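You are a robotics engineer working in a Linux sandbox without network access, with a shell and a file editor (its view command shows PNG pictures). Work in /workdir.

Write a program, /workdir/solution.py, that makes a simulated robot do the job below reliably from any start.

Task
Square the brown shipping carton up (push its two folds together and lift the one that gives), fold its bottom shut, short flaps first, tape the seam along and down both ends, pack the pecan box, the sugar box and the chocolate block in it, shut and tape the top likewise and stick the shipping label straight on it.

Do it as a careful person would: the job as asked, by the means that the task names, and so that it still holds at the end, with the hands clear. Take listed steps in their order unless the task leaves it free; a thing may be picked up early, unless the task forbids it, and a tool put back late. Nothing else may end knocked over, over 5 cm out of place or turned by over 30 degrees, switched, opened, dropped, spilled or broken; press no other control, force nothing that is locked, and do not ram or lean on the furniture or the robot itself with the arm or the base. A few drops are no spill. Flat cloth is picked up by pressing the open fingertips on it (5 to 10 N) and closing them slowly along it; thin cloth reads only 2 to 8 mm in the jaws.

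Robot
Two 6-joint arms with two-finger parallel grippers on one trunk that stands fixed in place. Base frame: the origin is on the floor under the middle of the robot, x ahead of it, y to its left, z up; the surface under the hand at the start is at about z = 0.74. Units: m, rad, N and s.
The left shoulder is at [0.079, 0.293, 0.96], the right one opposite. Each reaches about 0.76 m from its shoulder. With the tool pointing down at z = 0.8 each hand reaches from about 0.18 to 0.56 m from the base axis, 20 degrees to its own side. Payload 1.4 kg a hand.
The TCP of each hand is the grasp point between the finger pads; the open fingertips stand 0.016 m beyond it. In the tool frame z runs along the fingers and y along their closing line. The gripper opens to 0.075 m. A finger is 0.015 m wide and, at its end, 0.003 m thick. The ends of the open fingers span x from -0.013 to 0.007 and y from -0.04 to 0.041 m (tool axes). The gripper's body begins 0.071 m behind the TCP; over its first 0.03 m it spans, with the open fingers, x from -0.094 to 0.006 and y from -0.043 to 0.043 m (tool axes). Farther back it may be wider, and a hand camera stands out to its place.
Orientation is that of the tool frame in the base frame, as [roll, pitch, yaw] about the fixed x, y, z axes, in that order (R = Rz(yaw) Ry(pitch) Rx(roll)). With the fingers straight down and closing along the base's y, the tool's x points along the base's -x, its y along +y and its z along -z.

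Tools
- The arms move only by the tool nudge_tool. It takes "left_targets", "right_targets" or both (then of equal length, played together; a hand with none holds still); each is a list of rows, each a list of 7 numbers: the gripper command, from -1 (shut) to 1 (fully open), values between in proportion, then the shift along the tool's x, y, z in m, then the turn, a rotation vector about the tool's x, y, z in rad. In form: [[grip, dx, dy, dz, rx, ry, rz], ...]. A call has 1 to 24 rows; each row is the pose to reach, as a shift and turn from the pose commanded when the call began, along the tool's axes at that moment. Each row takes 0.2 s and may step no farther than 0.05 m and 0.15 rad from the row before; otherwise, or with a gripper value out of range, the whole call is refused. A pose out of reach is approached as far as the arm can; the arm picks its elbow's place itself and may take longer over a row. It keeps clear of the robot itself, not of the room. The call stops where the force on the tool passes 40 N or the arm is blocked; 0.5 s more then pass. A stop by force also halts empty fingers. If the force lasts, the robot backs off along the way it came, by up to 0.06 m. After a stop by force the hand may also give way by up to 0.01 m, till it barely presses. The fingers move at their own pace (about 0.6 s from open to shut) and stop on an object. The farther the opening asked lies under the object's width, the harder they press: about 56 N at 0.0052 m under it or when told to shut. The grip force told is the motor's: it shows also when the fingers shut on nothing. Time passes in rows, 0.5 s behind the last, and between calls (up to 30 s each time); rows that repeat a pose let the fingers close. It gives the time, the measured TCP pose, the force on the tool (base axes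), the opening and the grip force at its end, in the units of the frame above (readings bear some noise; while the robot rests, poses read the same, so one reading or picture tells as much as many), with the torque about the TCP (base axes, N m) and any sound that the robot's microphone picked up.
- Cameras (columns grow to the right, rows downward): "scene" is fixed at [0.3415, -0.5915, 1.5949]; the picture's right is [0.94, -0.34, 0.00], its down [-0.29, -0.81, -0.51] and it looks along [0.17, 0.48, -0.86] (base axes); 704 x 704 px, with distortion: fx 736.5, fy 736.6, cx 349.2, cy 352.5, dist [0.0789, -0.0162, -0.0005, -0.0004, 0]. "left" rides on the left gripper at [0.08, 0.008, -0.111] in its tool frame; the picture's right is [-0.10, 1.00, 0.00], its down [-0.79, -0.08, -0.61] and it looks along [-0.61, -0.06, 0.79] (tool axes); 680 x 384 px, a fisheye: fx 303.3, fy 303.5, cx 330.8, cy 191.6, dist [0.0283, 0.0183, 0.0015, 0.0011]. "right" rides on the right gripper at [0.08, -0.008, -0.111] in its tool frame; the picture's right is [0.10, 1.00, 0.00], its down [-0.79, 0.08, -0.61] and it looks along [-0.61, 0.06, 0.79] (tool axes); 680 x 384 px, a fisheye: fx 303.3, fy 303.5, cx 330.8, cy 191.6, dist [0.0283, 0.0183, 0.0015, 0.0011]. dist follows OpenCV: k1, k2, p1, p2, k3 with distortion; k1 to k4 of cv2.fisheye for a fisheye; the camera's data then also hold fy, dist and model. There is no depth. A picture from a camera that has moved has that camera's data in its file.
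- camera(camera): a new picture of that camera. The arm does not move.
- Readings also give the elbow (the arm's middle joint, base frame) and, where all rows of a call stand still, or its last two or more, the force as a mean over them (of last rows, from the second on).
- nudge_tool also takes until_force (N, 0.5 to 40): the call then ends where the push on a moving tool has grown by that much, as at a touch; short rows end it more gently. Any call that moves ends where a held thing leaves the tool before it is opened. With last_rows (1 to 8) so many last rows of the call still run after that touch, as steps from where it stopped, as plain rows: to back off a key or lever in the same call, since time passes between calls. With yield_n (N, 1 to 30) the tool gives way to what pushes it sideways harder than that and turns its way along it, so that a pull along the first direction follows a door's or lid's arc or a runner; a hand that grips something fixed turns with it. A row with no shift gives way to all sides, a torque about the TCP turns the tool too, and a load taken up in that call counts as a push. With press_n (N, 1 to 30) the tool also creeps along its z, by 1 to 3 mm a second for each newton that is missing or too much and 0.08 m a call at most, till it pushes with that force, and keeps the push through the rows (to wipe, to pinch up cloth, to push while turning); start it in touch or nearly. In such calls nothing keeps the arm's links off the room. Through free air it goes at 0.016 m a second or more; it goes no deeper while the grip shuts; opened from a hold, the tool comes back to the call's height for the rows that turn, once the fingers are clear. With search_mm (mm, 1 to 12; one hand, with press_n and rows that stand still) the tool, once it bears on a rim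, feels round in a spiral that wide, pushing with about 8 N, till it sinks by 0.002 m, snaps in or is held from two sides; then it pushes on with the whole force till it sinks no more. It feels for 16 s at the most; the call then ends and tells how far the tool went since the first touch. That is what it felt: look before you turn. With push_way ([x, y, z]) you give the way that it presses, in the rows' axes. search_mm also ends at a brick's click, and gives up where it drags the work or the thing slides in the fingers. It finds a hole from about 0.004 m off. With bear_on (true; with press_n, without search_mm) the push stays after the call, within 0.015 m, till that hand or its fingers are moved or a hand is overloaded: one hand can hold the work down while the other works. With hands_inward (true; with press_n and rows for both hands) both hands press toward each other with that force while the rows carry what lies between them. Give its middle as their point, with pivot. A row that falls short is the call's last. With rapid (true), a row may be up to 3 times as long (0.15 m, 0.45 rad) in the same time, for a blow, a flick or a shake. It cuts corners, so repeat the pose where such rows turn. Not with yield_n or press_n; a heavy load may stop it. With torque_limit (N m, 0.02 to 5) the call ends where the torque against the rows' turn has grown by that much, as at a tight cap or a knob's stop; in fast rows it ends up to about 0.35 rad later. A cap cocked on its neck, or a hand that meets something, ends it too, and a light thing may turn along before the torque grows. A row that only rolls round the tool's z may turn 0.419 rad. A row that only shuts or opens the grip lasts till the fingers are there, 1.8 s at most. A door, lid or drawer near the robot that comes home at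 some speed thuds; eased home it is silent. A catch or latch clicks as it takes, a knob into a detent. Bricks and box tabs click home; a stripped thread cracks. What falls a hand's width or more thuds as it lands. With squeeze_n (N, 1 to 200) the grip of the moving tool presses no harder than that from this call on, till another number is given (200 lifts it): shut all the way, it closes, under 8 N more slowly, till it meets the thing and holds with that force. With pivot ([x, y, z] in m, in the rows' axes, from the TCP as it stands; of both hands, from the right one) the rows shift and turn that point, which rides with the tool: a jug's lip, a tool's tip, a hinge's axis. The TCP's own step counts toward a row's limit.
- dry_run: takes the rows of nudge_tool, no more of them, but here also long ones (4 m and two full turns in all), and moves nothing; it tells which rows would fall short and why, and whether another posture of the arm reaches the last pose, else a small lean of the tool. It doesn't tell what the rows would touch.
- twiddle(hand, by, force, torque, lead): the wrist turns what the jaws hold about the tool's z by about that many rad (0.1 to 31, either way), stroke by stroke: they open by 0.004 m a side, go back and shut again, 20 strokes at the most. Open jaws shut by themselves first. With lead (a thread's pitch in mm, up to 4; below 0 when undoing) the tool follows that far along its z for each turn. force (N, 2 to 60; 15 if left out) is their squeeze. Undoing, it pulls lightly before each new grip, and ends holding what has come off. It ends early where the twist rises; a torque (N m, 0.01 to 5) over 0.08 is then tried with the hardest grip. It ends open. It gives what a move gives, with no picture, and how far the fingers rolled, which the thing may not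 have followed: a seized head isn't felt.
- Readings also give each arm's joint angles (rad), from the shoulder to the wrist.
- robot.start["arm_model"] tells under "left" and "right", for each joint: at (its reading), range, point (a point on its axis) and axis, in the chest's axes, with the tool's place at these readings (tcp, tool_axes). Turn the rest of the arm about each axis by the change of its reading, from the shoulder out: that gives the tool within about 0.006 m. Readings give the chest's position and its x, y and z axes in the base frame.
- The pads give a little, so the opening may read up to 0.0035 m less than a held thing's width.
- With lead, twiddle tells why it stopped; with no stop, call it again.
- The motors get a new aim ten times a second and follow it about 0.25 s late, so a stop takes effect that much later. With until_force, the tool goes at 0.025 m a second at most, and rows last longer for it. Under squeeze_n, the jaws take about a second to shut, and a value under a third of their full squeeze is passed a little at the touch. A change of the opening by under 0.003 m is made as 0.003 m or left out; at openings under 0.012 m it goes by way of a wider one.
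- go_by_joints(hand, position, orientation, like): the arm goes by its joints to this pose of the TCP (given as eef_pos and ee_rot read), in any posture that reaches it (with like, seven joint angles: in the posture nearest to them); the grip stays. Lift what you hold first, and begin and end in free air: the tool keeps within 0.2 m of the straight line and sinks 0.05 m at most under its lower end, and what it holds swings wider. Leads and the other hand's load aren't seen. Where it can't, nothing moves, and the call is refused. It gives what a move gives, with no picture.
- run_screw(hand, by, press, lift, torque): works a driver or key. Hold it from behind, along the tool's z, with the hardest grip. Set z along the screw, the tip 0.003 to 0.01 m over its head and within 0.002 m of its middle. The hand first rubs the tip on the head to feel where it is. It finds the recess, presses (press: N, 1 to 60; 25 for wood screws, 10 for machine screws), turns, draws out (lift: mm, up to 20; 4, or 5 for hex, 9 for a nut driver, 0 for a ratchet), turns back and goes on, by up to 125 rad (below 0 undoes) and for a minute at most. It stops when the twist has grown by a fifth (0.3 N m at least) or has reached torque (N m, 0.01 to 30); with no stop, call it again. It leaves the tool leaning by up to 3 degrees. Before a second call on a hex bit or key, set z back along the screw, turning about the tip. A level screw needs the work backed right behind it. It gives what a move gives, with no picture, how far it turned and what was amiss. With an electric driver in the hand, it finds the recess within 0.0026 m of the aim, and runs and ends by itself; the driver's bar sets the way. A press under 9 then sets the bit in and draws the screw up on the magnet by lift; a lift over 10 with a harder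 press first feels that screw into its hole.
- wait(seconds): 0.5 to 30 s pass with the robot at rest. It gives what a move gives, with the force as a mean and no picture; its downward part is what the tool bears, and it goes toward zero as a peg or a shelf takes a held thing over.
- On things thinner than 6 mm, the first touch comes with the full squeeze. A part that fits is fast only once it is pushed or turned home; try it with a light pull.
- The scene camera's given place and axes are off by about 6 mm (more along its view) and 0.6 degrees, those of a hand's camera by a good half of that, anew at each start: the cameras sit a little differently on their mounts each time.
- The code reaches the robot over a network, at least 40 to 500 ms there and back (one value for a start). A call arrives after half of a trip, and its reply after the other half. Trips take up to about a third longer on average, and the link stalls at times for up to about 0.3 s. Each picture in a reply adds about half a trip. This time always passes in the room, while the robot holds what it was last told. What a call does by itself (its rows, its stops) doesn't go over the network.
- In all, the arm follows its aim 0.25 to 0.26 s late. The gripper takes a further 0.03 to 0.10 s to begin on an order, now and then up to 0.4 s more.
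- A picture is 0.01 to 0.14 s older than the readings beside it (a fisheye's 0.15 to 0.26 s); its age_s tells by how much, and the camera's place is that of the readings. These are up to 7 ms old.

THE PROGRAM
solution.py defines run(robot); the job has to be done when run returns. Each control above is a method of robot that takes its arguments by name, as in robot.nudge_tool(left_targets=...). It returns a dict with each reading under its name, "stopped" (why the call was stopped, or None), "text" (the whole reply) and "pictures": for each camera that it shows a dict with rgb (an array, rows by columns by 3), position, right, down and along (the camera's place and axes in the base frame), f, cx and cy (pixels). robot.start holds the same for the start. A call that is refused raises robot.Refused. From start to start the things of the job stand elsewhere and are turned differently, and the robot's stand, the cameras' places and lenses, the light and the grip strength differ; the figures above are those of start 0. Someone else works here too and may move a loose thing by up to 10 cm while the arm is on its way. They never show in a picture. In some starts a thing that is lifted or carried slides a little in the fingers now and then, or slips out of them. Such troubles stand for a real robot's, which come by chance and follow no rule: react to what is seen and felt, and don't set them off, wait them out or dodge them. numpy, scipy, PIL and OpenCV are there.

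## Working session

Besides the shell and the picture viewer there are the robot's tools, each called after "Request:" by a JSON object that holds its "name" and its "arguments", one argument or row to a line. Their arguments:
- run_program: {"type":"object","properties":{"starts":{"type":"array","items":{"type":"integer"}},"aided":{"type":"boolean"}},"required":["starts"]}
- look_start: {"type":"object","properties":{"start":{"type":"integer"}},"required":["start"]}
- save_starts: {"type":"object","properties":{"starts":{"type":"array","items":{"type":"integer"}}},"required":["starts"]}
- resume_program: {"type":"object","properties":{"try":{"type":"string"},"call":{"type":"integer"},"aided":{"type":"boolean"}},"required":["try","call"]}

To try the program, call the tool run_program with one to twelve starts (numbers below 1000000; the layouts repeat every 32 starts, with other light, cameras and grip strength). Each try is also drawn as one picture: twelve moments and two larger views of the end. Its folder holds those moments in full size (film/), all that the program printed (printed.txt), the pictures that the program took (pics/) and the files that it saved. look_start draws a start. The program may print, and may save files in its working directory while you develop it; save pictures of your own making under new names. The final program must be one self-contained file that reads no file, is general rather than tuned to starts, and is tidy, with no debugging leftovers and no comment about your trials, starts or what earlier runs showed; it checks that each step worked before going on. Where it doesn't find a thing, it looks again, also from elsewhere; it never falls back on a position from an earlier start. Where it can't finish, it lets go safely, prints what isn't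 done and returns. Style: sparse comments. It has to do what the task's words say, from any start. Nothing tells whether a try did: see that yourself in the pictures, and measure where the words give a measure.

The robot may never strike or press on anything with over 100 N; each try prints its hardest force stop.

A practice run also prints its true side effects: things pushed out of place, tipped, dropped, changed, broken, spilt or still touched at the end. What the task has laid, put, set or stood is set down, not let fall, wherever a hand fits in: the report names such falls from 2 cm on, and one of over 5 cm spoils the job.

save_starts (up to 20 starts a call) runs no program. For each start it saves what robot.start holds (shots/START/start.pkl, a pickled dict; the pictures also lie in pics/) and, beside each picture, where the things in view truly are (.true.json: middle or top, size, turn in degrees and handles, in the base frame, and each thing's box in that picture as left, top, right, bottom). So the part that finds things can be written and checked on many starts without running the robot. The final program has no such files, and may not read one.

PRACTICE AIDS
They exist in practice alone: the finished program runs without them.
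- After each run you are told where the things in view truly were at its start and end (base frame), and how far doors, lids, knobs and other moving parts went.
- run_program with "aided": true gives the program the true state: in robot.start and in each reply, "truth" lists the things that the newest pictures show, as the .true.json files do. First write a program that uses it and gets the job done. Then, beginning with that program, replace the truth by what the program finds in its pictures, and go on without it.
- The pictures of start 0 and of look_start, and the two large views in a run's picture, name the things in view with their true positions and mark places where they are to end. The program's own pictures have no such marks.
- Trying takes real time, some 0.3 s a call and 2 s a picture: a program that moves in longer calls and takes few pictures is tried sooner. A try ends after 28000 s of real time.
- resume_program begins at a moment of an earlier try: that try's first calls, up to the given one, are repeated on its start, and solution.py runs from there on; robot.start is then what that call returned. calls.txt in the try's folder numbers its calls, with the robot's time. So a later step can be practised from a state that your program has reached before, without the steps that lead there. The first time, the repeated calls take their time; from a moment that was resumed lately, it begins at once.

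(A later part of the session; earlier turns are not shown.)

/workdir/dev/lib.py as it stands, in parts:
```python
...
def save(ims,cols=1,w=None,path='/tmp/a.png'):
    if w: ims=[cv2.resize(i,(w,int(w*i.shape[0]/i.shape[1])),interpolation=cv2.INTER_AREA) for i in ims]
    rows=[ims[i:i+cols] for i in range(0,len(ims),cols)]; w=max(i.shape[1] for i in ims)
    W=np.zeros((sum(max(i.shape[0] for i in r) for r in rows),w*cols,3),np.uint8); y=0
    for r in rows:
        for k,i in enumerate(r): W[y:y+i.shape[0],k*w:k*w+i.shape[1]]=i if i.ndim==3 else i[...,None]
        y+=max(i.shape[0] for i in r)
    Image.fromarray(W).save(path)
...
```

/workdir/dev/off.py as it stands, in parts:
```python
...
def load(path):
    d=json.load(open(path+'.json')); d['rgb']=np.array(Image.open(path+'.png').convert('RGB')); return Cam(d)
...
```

View /workdir/runs/104_start109/film.png

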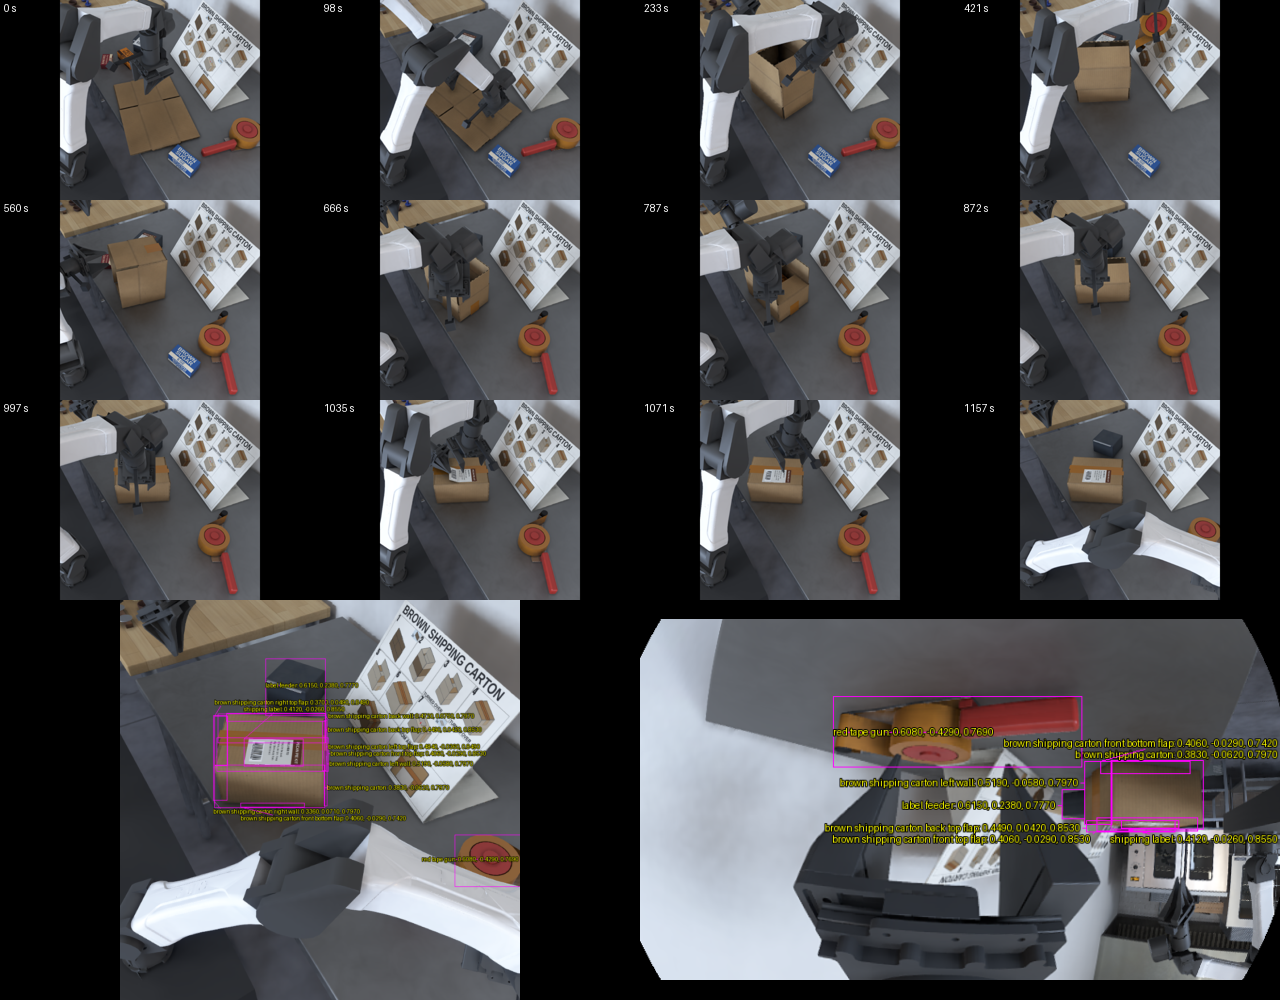

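```bash
cd /workdir; cat > /tmp/mont.py <<'E'
import sys,glob,json,os
from PIL import Image, ImageDraw
import numpy as np
run=sys.argv[1]; starts=sys.argv[2:]
tiles=[]
for s in starts:
    d=f'runs/{run}_start{s}/pics'
    f=sorted(glob.glob(d+'/*_scene.png'),key=lambda p:int(os.path.basename(p).split('_')[0]))[-1]
    j=json.load(open(f[:-4]+'.json'))
    P=np.array([0.43,-0.0,0.82])-np.array(j['position'])
    x,y,z=P@np.array(j['right']),P@np.array(j['down']),P@np.array(j['along'])
    u,v=j['cx']+j['f']*x/z,j['cy']+j['f']*y/z
    im=Image.open(f).convert('RGB').crop((int(u-150),int(v-130),int(u+150),int(v+130))).resize((450,390),Image.LANCZOS)
    ImageDraw.Draw(im).text((4,4),s+' '+os.path.basename(f),fill='yellow')
    tiles.append(im)
W=4;H=(len(tiles)+W-1)//W
M=Image.new('RGB',(450*W,390*H))
for i,t in enumerate(tiles):M.paste(t,(450*(i%W),390*(i//W)))
M.save('/tmp/mont.png')
E
python3 /tmp/mont.py 104 109 118 97 98 99 101 102 106 119 122 126; ls runs/104_start97/pics | tr '\n' ' ' | sed 's/[0-9]*_[a-z]*.json //g'
```

```text
000_left.png 000_right.png 000_scene.png 004_scene.png 005_left.png 006_right.png 008_left.png 011_left.png 013_left.png 016_left.png 018_left.png 021_left.png 023_left.png 026_left.png 029_right.png 032_right.png 034_right.png 037_right.png 039_right.png 042_right.png 044_right.png 047_right.png 052_scene.png 053_left.png 054_right.png 060_scene.png 061_left.png 062_right.png 070_scene.png 071_left.png 072_right.png 077_scene.png 078_left.png 079_right.png 106_scene.png 107_left.png 108_right.png 119_scene.png 120_left.png 121_right.png 134_scene.png 135_left.png 136_right.png 139_scene.png 140_left.png 141_right.png 152_scene.png 153_left.png 154_right.png 158_scene.png 159_left.png 160_right.png 167_scene.png 168_left.png 169_right.png 172_scene.png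 173_left.png 174_right.png 184_scene.png 185_left.png 186_right.png 189_scene.png 190_left.png 191_right.png 200_scene.png 201_left.png 202_right.png 205_scene.png 206_left.png 207_right.png 238_scene.png 239_left.png 240_right.png 242_scene.png 243_right.png 246_right.png 258_scene.png 259_right.png 261_right.png 270_right.png 274_scene.png 275_left.png 276_right.png 279_left.png 326_scene.png 327_left.png 328_right.png 332_scene.png 333_left.png 334_right.png 340_scene.png 341_left.png 342_right.png 346_scene.png 347_left.png 348_right.png 358_scene.png 359_left.png 360_right.png 362_scene.png 363_left.png 365_left.png 368_scene.png 369_left.png 372_left.png 380_scene.png 381_left.png 382_right.png 391_scene.png 392_left.png 393_right.png 395_scene.png 396_right.png 399_right.png 406_scene.png 407_left.png 408_right.png 417_scene.png 418_left.png 419_right.png 421_scene.png 422_left.png 425_left.png 428_scene.png 429_left.png 432_left.png 439_scene.png 440_left.png 441_right.png 450_scene.png 451_left.png 452_right.png 457_scene.png 458_left.png 459_right.png 465_scene.png 466_left.png 467_right.png 470_scene.png 471_left.png 472_right.png 481_scene.png 482_left.png 483_right.png 486_scene.png 487_left.png 488_right.png 497_scene.png 498_left.png 499_right.png 502_scene.png 503_left.png 504_right.png 535_scene.png 536_left.png 537_right.png 539_scene.png 540_right.png 543_right.png 552_right.png 555_scene.png 556_left.png 557_right.png 560_left.png 606_scene.png 607_left.png 608_right.png 610_scene.png 611_left.png 613_left.png 617_left.png 618_scene.png 627_right.png 628_scene.png 638_right.png 639_scene.png 654_right.png 655_scene.png 657_scene.png 658_right.png 661_right.png 673_scene.png 674_right.png 
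```

View /tmp/mont.png

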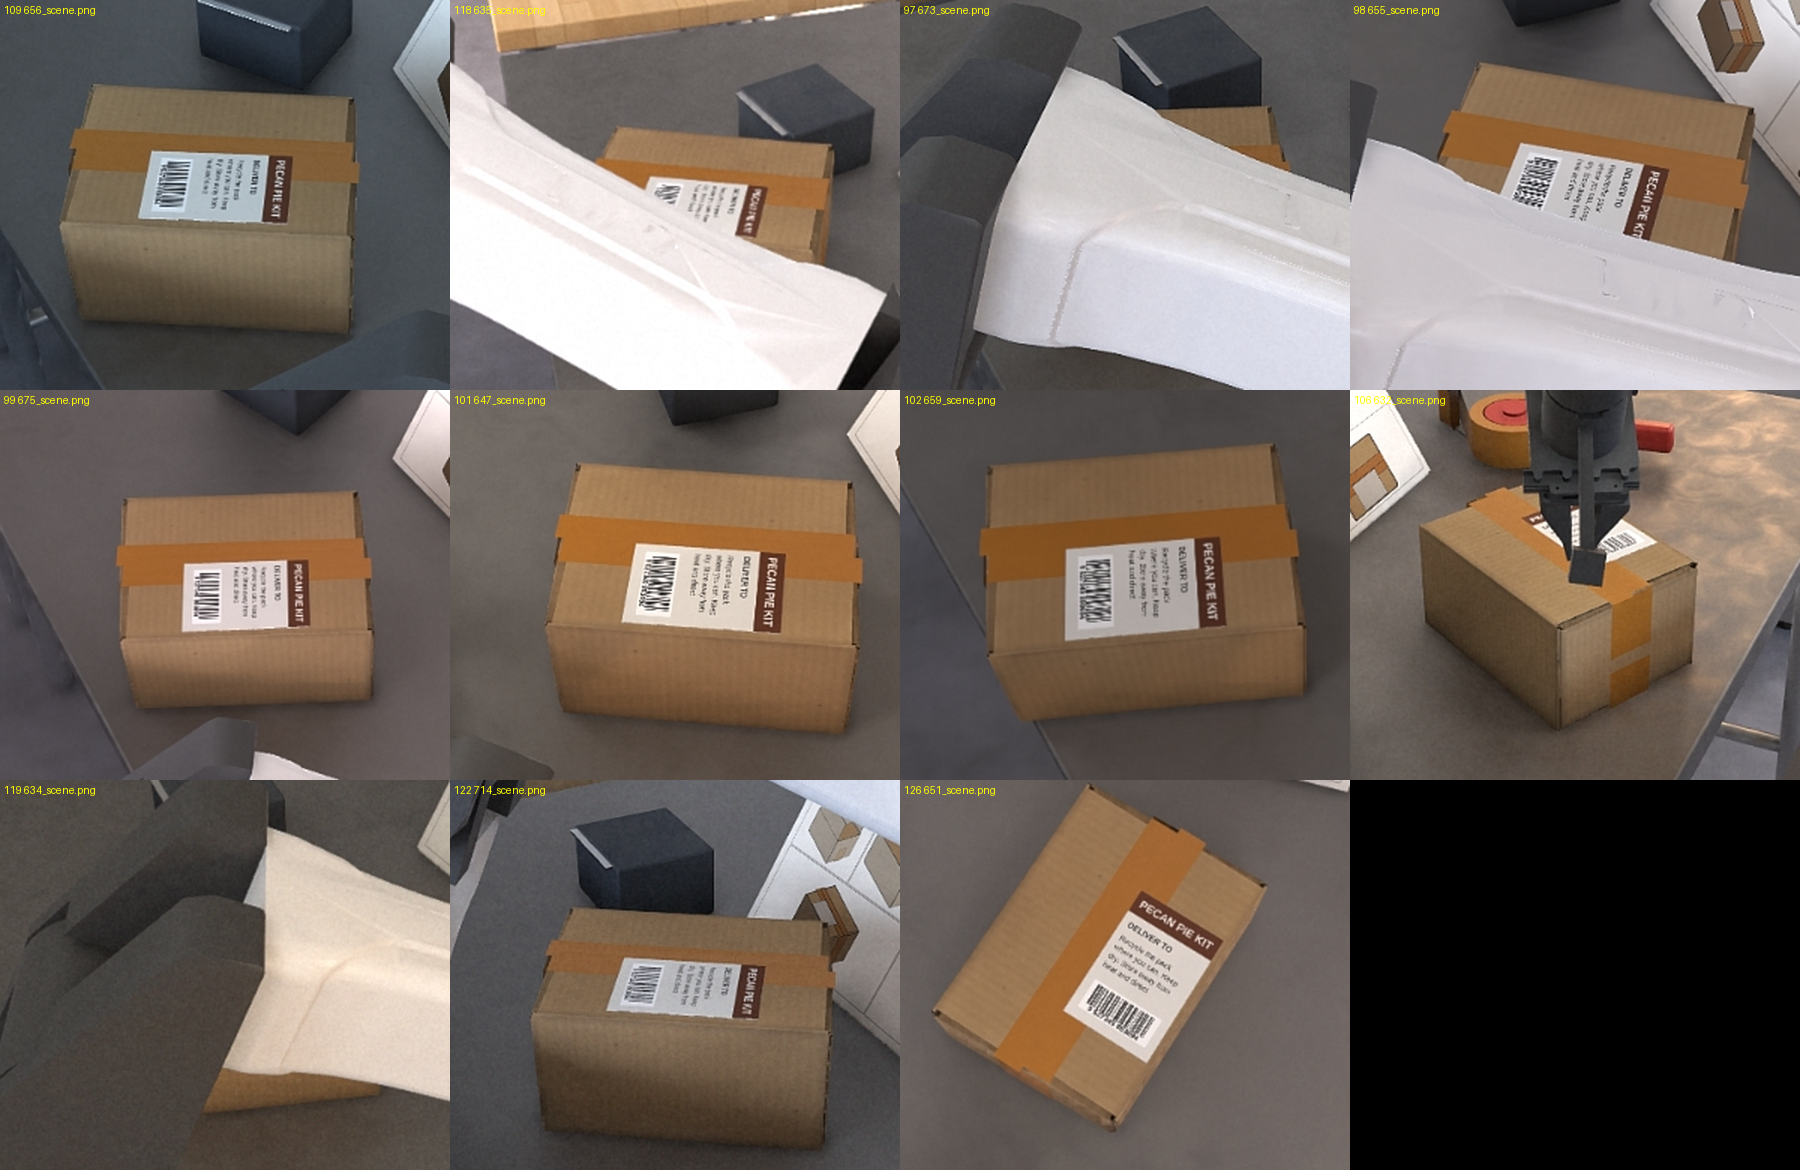

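```bash
cd /workdir; cat > /tmp/mont2.py <<'E'
import sys,glob,json,os
from PIL import Image, ImageDraw
import numpy as np
d=f'runs/{sys.argv[1]}/pics'
fs=sorted(glob.glob(d+'/*_scene.png'),key=lambda p:int(os.path.basename(p).split('_')[0]))
a,b=int(sys.argv[2]),int(sys.argv[3])
tiles=[]
for f in fs[a:b]:
    j=json.load(open(f[:-4]+'.json'))
    P=np.array([0.46,0.06,0.78])-np.array(j['position'])
    x,y,z=P@np.array(j['right']),P@np.array(j['down']),P@np.array(j['along'])
    u,v=j['cx']+j['f']*x/z,j['cy']+j['f']*y/z
    im=Image.open(f).convert('RGB').crop((int(u-220),int(v-200),int(u+220),int(v+200))).resize((400,364),Image.LANCZOS)
    ImageDraw.Draw(im).text((4,4),os.path.basename(f),fill='yellow')
    tiles.append(im)
W=4;H=(len(tiles)+W-1)//W
M=Image.new('RGB',(400*W,364*H))
for i,t in enumerate(tiles):M.paste(t,(400*(i%W),364*(i//W)))
M.save('/tmp/mont2.png'); print(len(fs))
E
python3 /tmp/mont2.py 104_start127 1 13; cut -c1-220 runs/104_start127/calls.txt | sed -n 45,135p
```

```text
29
45 80.6 s nudge_tool
46 82.9 s nudge_tool
47 84.5 s nudge_tool
48 87.0 s nudge_tool
49 87.2 s camera
50 87.5 s camera
51 87.9 s camera
52 90.3 s nudge_tool
53 92.4 s nudge_tool
54 94.9 s nudge_tool
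55 97.0 s nudge_tool
56 100.0 s nudge_tool
57 100.2 s camera
58 100.6 s camera
59 101.0 s camera
60 103.6 s nudge_tool
61 104.7 s nudge_tool
62 107.9 s nudge_tool
63 108.1 s camera
64 108.5 s camera
65 108.8 s camera
66 110.5 s nudge_tool
67 113.5 s nudge_tool
68 115.0 s nudge_tool
69 120.2 s nudge_tool
70 122.1 s nudge_tool
71 126.2 s nudge_tool
72 129.3 s nudge_tool
73 130.4 s nudge_tool
74 132.8 s nudge_tool
75 137.8 s nudge_tool
76 139.3 s nudge_tool
77 140.2 s nudge_tool
78 141.1 s nudge_tool
79 142.7 s nudge_tool
80 143.6 s nudge_tool
81 144.5 s nudge_tool
82 145.9 s nudge_tool
83 148.2 s nudge_tool
84 152.2 s nudge_tool
85 152.4 s camera
86 152.8 s camera
87 153.1 s camera
88 156.7 s nudge_tool
89 157.6 s nudge_tool
90 158.5 s nudge_tool
91 159.9 s nudge_tool
92 160.8 s nudge_tool
93 161.8 s nudge_tool
94 163.1 s nudge_tool
95 165.7 s nudge_tool
96 168.6 s nudge_tool
97 168.9 s camera
98 169.2 s camera
99 169.6 s camera
100 173.7 s nudge_tool
101 175.8 s nudge_tool
102 180.2 s nudge_tool
103 181.7 s nudge_tool
104 182.7 s nudge_tool
105 183.6 s nudge_tool
106 185.2 s nudge_tool
107 186.1 s nudge_tool
108 187.0 s nudge_tool
109 188.5 s nudge_tool
110 191.5 s nudge_tool
111 193.8 s nudge_tool
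112 194.1 s camera
113 194.6 s camera
114 195.0 s camera
115 198.3 s nudge_tool
116 199.3 s nudge_tool
117 200.2 s nudge_tool
118 201.5 s nudge_tool
119 202.4 s nudge_tool
120 203.4 s nudge_tool
121 204.7 s nudge_tool
122 207.1 s nudge_tool
123 210.1 s nudge_tool
124 210.3 s camera
125 210.7 s camera
126 211.0 s camera
127 215.2 s nudge_tool
128 217.3 s nudge_tool
129 221.2 s nudge_tool
130 224.1 s nudge_tool
131 225.5 s nudge_tool
132 226.4 s nudge_tool
133 227.3 s nudge_tool
134 228.2 s nudge_tool
135 229.8 s nudge_tool
```

View /tmp/mont2.png

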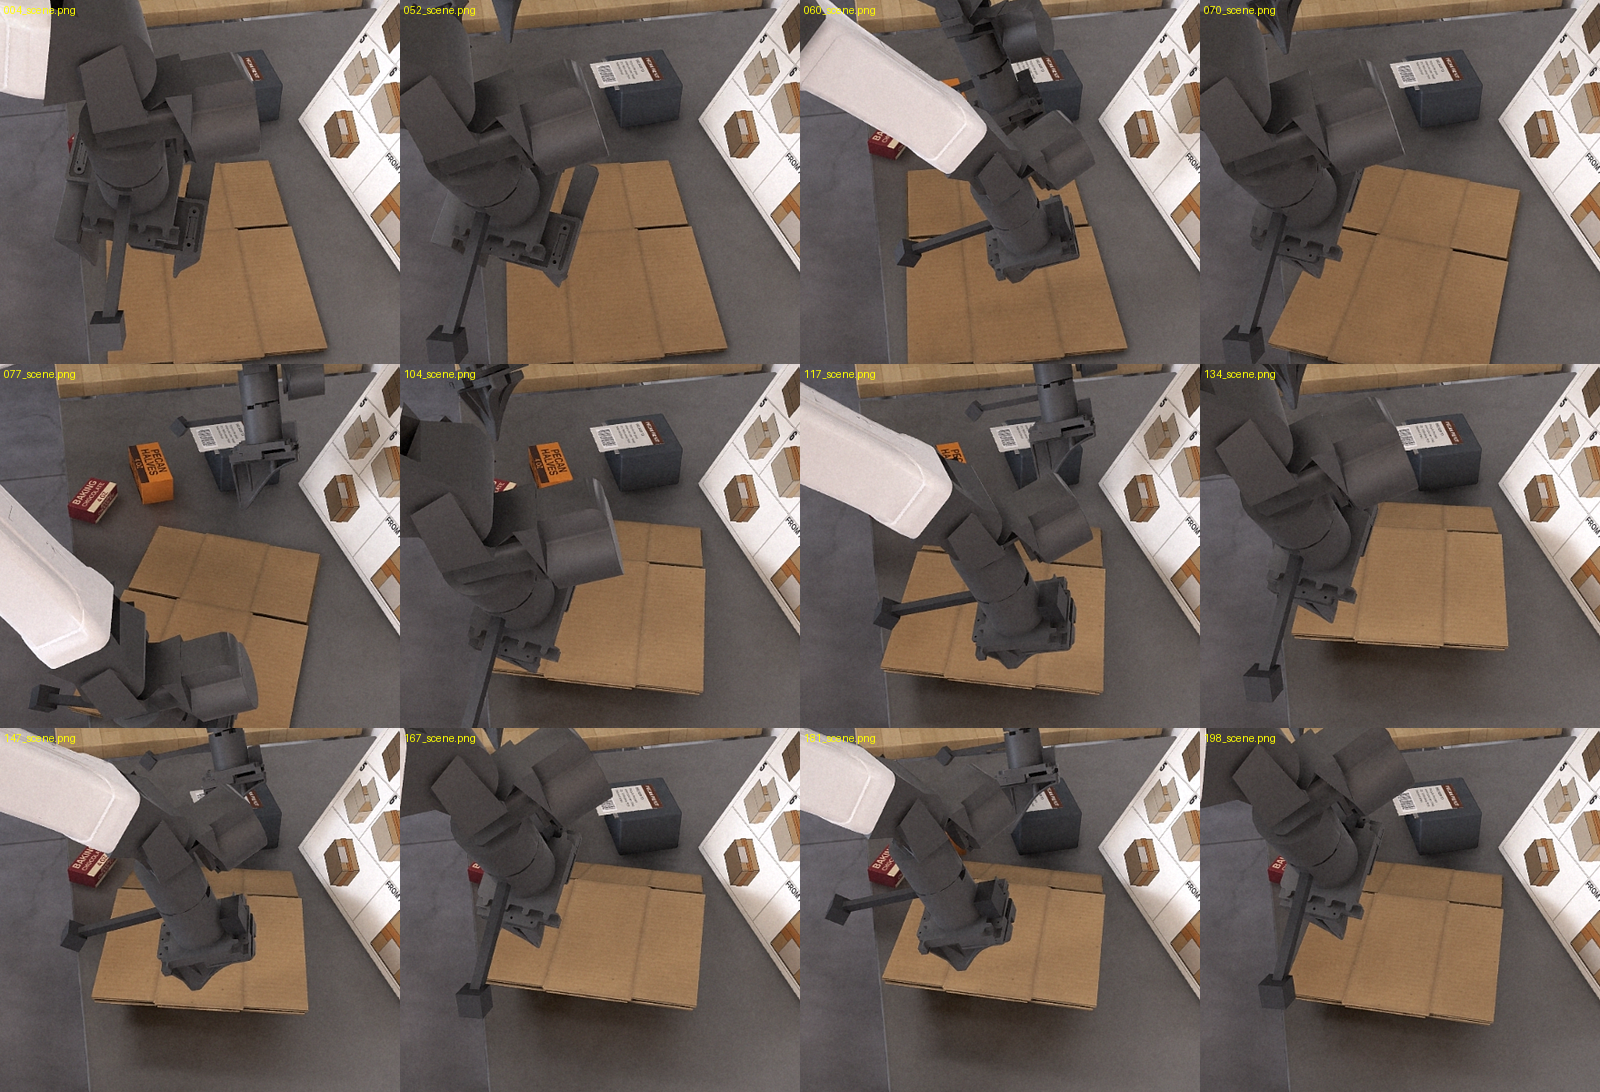

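```bash
cd /workdir; cat dev/build.py; grep -n "truth\|def peek\|def say" src/*.py | cut -c1-200; cat src/x_job.py; python3 dev/build.py last=1 peek=1 loud=1 strict=3
```

```text
"""build.py final | [last=N] [peek=1,2] [loud=1,2] [strict=0] [from=RUN:ck] [body=file] [tail=N]"""
import sys,glob,base64
src=''.join(open(f).read() for f in sorted(glob.glob('/workdir/src/[a-x]_*.py')))
if sys.argv[1:]==['final']:
    src=''.join(l for l in src.splitlines(True) if not l.rstrip().endswith('# DEV'))
else:
    o=dict(a.split('=') for a in sys.argv[1:]); st=''
    if 'from' in o:
        run,ck=o['from'].split(':'); st=base64.b64encode(open(sorted(glob.glob(f'/workdir/runs/{run}*'))[0]+f'/ck_{ck}.pkl','rb').read()).decode()
        import pickle; print('resume',sorted(glob.glob(f'/workdir/runs/{run}*'))[0],'call',pickle.loads(base64.b64decode(st))['calls'])
    src+=open('/workdir/dev/hooks.py').read()
    src+=f"\nSTATE={st!r}\nLAST={o.get('last',99)}\nSTRICT={o.get('strict',1)}\nTAIL={o.get('tail',1500)}\nPEEK=lambda i:i in [{o.get('peek','')}]\nLOUD=lambda i:i in [{o.get('loud',o.get('peek',''))}]\nBODY=None\n"
    if 'body' in o: src+=open(f"/workdir/dev/{o['body']}.py").read()
compile(src,'s','exec'); open('/workdir/solution.py','w').write(src)
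# ---------------------------------------------------------------- the job

PATIENCE = 1800


class Job(Labeller):
    """Takes the steps in their order, and tries each again from what it sees until it has worked."""

    def survey(self):
        self.calibrate()
        self.home = self.places['tape gun']
        self.nearest = min(self.places[name][0] for name in GOODS)

    def steps(self):
        return [('find the things', self.survey),
                ('square the carton up', self.square),
                ('stand it bottom up', self.stand_up),
                ("fold the bottom's short flaps", self.fold_short),
                ('shut and tape the bottom', self.seal),
                ('turn the carton over', self.turn_over),
                *((f'pack the {name}', partial(self.pack, name)) for name in GOODS),
                ("fold the top's short flaps", self.fold_short),
                ('shut and tape the top', self.seal),
                ('stick the label on', self.label),
                ('put the tape gun back', lambda: self.bring_gun(self.home))]

    def work(self):
        steps = self.steps()
        for i, (name, step) in enumerate(steps):
            if self.skip(i): continue  # DEV
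            for self.attempt in itertools.takewhile(lambda n: not n or self.reply['time'] < PATIENCE, range(12)):
                try:
                    if self.look_again:
                        self.look_again()
                    step()
                    break
                except (Trouble, self.robot.Refused) as trouble:
                    print(f'{name}: {trouble}')
                    self.failed(name, trouble)  # DEV
                    self.let_go()
            else:
                print('Not done:', '; '.join(name for name, _ in steps[i:]))
                return


def run(robot):
    return develop(robot)  # DEV
    Job(robot).work()
```

```bash
cd /workdir; cat src/d_body.py
```

```text
# ---------------------------------------------------------------- moving

EMPTY = np.zeros((0, 4))
FRICTION = vec(0.3, 0.5, 0.5, 0.06, 0.04, 0.04)
JOINT_REACH = vec(0.45, 0.45, 0.35, 0.25, 0.2, 0.1)


class Slipped(Trouble):
    """What a hand held has left it."""


def margin(h, poses):
    return min(ik(h, *pose)[1] for pose in poses)


def choose(options, cost, worth, enough):
    """The option of the most worth less cost; its worth is the least of the figures that worth(option) gives, and enough at most."""
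    best, most = None, -np.inf
    for price, option in sorted(((cost(option), option) for option in options), key=lambda pair: pair[0]):
        if enough - price <= most:
            break
        value = enough
        for figure in worth(option):
            value = min(value, figure)
            if value - price <= most:
                break
        else:
            best, most = option, value - price
    choose.most = most  # DEV
    return best


def find_way(q0, q1, room, want):
    """Joint angles by which to pass from q0 to q1 so that room(q) stays over want, or over what the ends have."""
    ends = [(q, room(q) - 0.003) for q in (q0, q1)]

    def span(a, b):
        return norm((a - b) * JOINT_REACH)

    def free(a, b):
        n = int(span(a, b) / 0.015) + 1
        between = (a + (b - a) * i / n for i in sorted(range(1, n + 1), key=lambda i: -(i & -i)))
        return all(room(q) > min(want, *(gap + 0.15 * span(q, end) for end, gap in ends)) for q in between)

    if free(q0, q1):
        return [q1]
    rng, trees = np.random.default_rng(0), [[[q0]], [[q1]]]
    for turn in range(1500):
        this, that = trees[turn % 2], trees[1 - turn % 2]
        aim = np.clip(q0 + (q1 - q0) * rng.random() + rng.normal(size=6) * 0.45, LOW + 0.15, HIGH - 0.15)
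        branch = min(this, key=lambda way: span(way[-1], aim))
        q = branch[-1] + (aim - branch[-1]) * min(1, rng.choice([0.04, 0.15]) / span(branch[-1], aim))
        if q[2] < 0.45 or not free(branch[-1], q):
            continue
        this.append(branch + [q])
        rest = min(that, key=lambda way: span(way[-1], q))
        if free(q, rest[-1]):
            way, short, i = (this[-1] + rest[::-1])[::1 - 2 * (turn % 2)], [], 0
            while i < len(way) - 1:
                i = next(j for j in range(len(way) - 1, i, -1) if j == i + 1 or free(way[i], way[j]))
                short.append(way[i])
            return short
    return None


class Body:
    """Moves the arms in true poses, round what is known to be in the way."""

    def __init__(self, robot):
        self.robot, self.rig, self.reply, self.heard = robot, Rig(), robot.start, ''
        self.sent = {h: self.read(h) for h in SIDE}
        self.opening = {h: self.width(h) for h in SIDE}
        self.load = dict.fromkeys(SIDE, EMPTY)
        self.world = {'table': [box([0.77, 0, TABLE - 0.05], [1.2, 2, 0.1])]}

    def read(self, h):
        return vec(*self.reply[h + '_eef_pos']), Rotation.from_euler('xyz', self.reply[h + '_ee_rot']).as_matrix()

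    def pose(self, h):
        return fk(h, self.rig.joints(h, self.read(h)))

    def aim(self, h):
        return fk(h, self.rig.joints(h, self.sent[h]))

    def tip(self, h, at=TIP):
        p, R = self.pose(h)
        return p + R @ at

    def width(self, h):
        return self.reply[h + '_width']

    def lag(self, h):
        return norm(self.read(h)[0] - self.sent[h][0])

    def push(self, h, point, *known):
        """The force that the arm exerts at this point, from how far its joints trail their aim."""
        q = ik(h, *self.read(h))[0]
        spare = (ik(h, *self.sent[h])[0] - q) * STIFFNESS - sum(torques(h, q, *load) for load in known)
        return np.linalg.lstsq(np.column_stack([torques(h, q, point, e) / FRICTION for e in np.eye(3)]), spare / FRICTION, rcond=None)[0]

    def wait(self, seconds):
        self.reply = self.robot.wait(seconds=seconds)

    def rows(self, ways, step, turn):
        """The poses of both hands in steps, as the robot has to read them."""
        rows, at = {h: [] for h in ways}, {h: self.aim(h) for h in ways}
        for i in range(max(map(len, ways.values()))):
            to = {h: way[min(i, len(way) - 1)] for h, way in ways.items()}
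            spin = {h: logr(to[h][1] @ at[h][1].T) for h in ways}
            n = int(max(max(norm(to[h][0] - at[h][0]) / step, norm(spin[h]) / turn) for h in ways) - 1e-6) + 1
            for h, (p, R) in at.items():
                poses = [(p + (to[h][0] - p) * t, rotv(spin[h] * t) @ R) for t in np.arange(1, n + 1) / n]
                if margin(h, poses) < -0.12:
                    raise Trouble(f'the {h} hand cannot reach {to[h][0].round(2)}')
                rows[h] += [self.rig.reading(h, pose) for pose in poses]
            at = to
        return rows

    def move(self, ways, step=0.015, turn=0.1, opening=None, at_once=False, **options):
        """Takes each hand through its list of poses; the jaws go to their new opening along the way.

        A hard push has to pass within one call (at_once): an arm that ends a call far behind its aim counts as blocked.
        """
        rows, before = self.rows(ways, step, turn), dict(self.opening)
        total = max(map(len, rows.values()))
        if at_once and total > 24 and step < 0.04:
            return self.move(ways, 1.1 * step, min(0.14, 1.1 * turn), opening, at_once, **options)
        for part in np.array_split(np.arange(total), -(-total // 24)):
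            targets = {}
            for h in ways:
                (p, R), widths = self.sent[h], np.linspace(before[h], (opening or before).get(h, before[h]), total + 1)[1:]
                targets[h + '_targets'] = [vec(np.clip(widths[i] / 0.0375 - 1, -1, 1), *R.T @ (rows[h][i][0] - p),
                                               *logr(R.T @ rows[h][i][1])).tolist() for i in part]
                self.opening[h] = widths[part[-1]]
            self.reply = self.robot.nudge_tool(**targets, **options)
            self.heard += str(self.reply.get('heard') or '')
            self.sent.update({h: rows[h][part[-1]] for h in ways})
            why = self.reply['stopped'] or next((text for key, text in self.reply.items() if 'out of reach' in key), None)
            if why:
                nearly = not self.reply['stopped'] and all(self.lag(h) < 0.012 for h in ways)
                idle = {h: [self.aim(h)] for h in SIDE if h not in ways and self.reply['stopped']}
                self.sent = {h: self.read(h) if h in ways or h in idle else self.sent[h] for h in SIDE}
                if any(norm(self.aim(h)[0] - way[0][0]) > 0.01 for h, way in idle.items()):
                    self.move({**{h: [self.aim(h)] for h in ways}, **idle})
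                if 'left the tool' in str(why):
                    self.load = dict.fromkeys(SIDE, EMPTY)
                    raise Slipped(why)
                if not nearly:
                    raise Trouble(why)

    def go(self, h, *poses, opening=None, **options):
        self.move({h: poses}, opening=None if opening is None else {h: opening}, **options)

    def jaws(self, h, opening, **options):
        self.go(h, self.aim(h), opening=opening, **options)

    def settle(self, h, pose):
        """Goes to a pose through free air, and makes up for most of what the joints' friction leaves."""
        self.go(h, pose)
        for _ in range(2):
            short = pose[0] - self.pose(h)[0]
            if norm(short) > 0.002:
                self.go(h, (self.aim(h)[0] + 0.7 * np.clip(short, -0.008, 0.008), pose[1]))

    def shape(self, h, width=None):
        return np.vstack([hand_balls(self.width(h) if width is None else width), self.load[h]])

    def boxes(self, *but):
        return [b for name, boxes in self.world.items() if name not in but for b in boxes]

    def room(self, h, but=(), width=None, alone=False):
        """A function of the joint angles: how far this arm stays from everything else."""
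        hand, boxes, o = self.shape(h, width), self.boxes(*but), OTHER[h]
        other = arm_balls(o, ik(o, *self.pose(o))[0], self.shape(o))

        def gap(q):
            B = arm_balls(h, q, hand)
            trunk = (distance(TRUNK, B[:len(hand), :3]) - B[:len(hand), 3]).min()
            return min((distance(boxes, B[:, :3]) - B[:, 3]).min(), 1 if alone else apart(B, other), trunk, 5 * trunk)
        return gap

    def ease(self, h, poses, but=(), width=None):
        """One figure, in m, for how well poses keep off things and off the joints' limits."""
        solved = [ik(h, *pose) for pose in poses]
        least = 0.1 * (min(m for _, m in solved) - 0.03)
        if least < 0:
            return least - 0.05
        room = self.room(h, but, width, alone=True)
        return min(least, *(room(q) for q, _ in solved))

    def travel(self, h, pose, opening=None):
        """Takes a hand to a pose by a free way."""
        if opening is not None and abs(opening - self.opening[h]) > 0.003:
            self.jaws(h, opening)
        q0, (q1, spare), room = ik(h, *self.aim(h))[0], ik(h, *pose), self.room(h)
        if norm((q1 - q0) * JOINT_REACH) < 0.002:
            return
        way = spare > 0 and (find_way(q0, q1, room, 0.03) or find_way(q0, q1, room, 0.01))
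        if not way:
            raise Trouble(f'the {h} hand has no free way to {pose[0].round(2)}')
        poses = [self.aim(h)]
        for a, b in zip([q0] + way, way):
            fine = [fk(h, q) for q in np.linspace(a, b, int(np.abs(b - a).max() / 0.01) + 2)]
            for this, (p, R) in zip(fine, fine[1:]):
                if norm(p - poses[-1][0]) > 0.04 or norm(logr(R @ poses[-1][1].T)) > 0.135:
                    poses.append(this)
            poses.append(fine[-1])
        self.go(h, *poses[1:], step=0.045, turn=0.14)
        self.arrive(h, 0.07 if len(self.load[h]) else 0.016)

    def arrive(self, h, within):
        """Lets the arm come to rest; if it stays off its aim, that is given to it anew."""
        if self.lag(h) > within / 2:
            self.log_off(h, self.lag(h))  # DEV
            self.wait(0.5)
        if self.lag(h) > within:
            self.log_off(h, self.lag(h), True)  # DEV
            with suppress(self.robot.Refused):
                self.reply = self.robot.go_by_joints(hand=h, position=self.sent[h][0].tolist(), like=list(self.reply[h + '_joint angles']),
                                                     orientation=Rotation.from_matrix(self.sent[h][1]).as_euler('xyz').tolist())
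            self.log_off(h, self.lag(h), True)  # DEV
            if self.reply['stopped']:
                self.sent = {h: self.read(h) for h in SIDE}
            if self.reply['stopped'] or self.lag(h) > within + 0.025:
                raise Trouble(f'the {h} hand does not get to its place')

    def withdraw(self, h, by=0.05, opening=None, aside=np.zeros(3)):
        """Lets off the push and backs the hand away along its fingers."""
        if opening is not None:
            self.go(h, self.pose(h))
            self.jaws(h, opening)
        p, R = self.pose(h)
        ends = (back((p + share * aside, R), share * by) for share in (1, 0.75, 0.5))
        self.go(h, next((end for end in ends if margin(h, [end]) > 0), (p, R)), step=0.02)

    def set_down(self, h, action):
        """Keeps at an action while the hand has a load, as a stop is no reason to let that fall; tells whether it got through."""
        for _ in range(6):
            if not len(self.load[h]):
                break
            try:
                action()
                return True
            except Trouble as trouble:
                print(trouble)
                self.failed('set down', trouble)  # DEV
        return False

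    def let_go(self):
        """Lets off all push at once, opens the jaws if they hold something, and backs both hands away."""
        with suppress(Trouble):
            self.move({h: [self.pose(h)] for h in SIDE})
        for h in SIDE:
            with suppress(Trouble):
                self.load[h] = EMPTY
                self.withdraw(h, 0.06, max(self.opening[h], self.width(h) + 0.015) if self.width(h) > 0.001 else 0)
```

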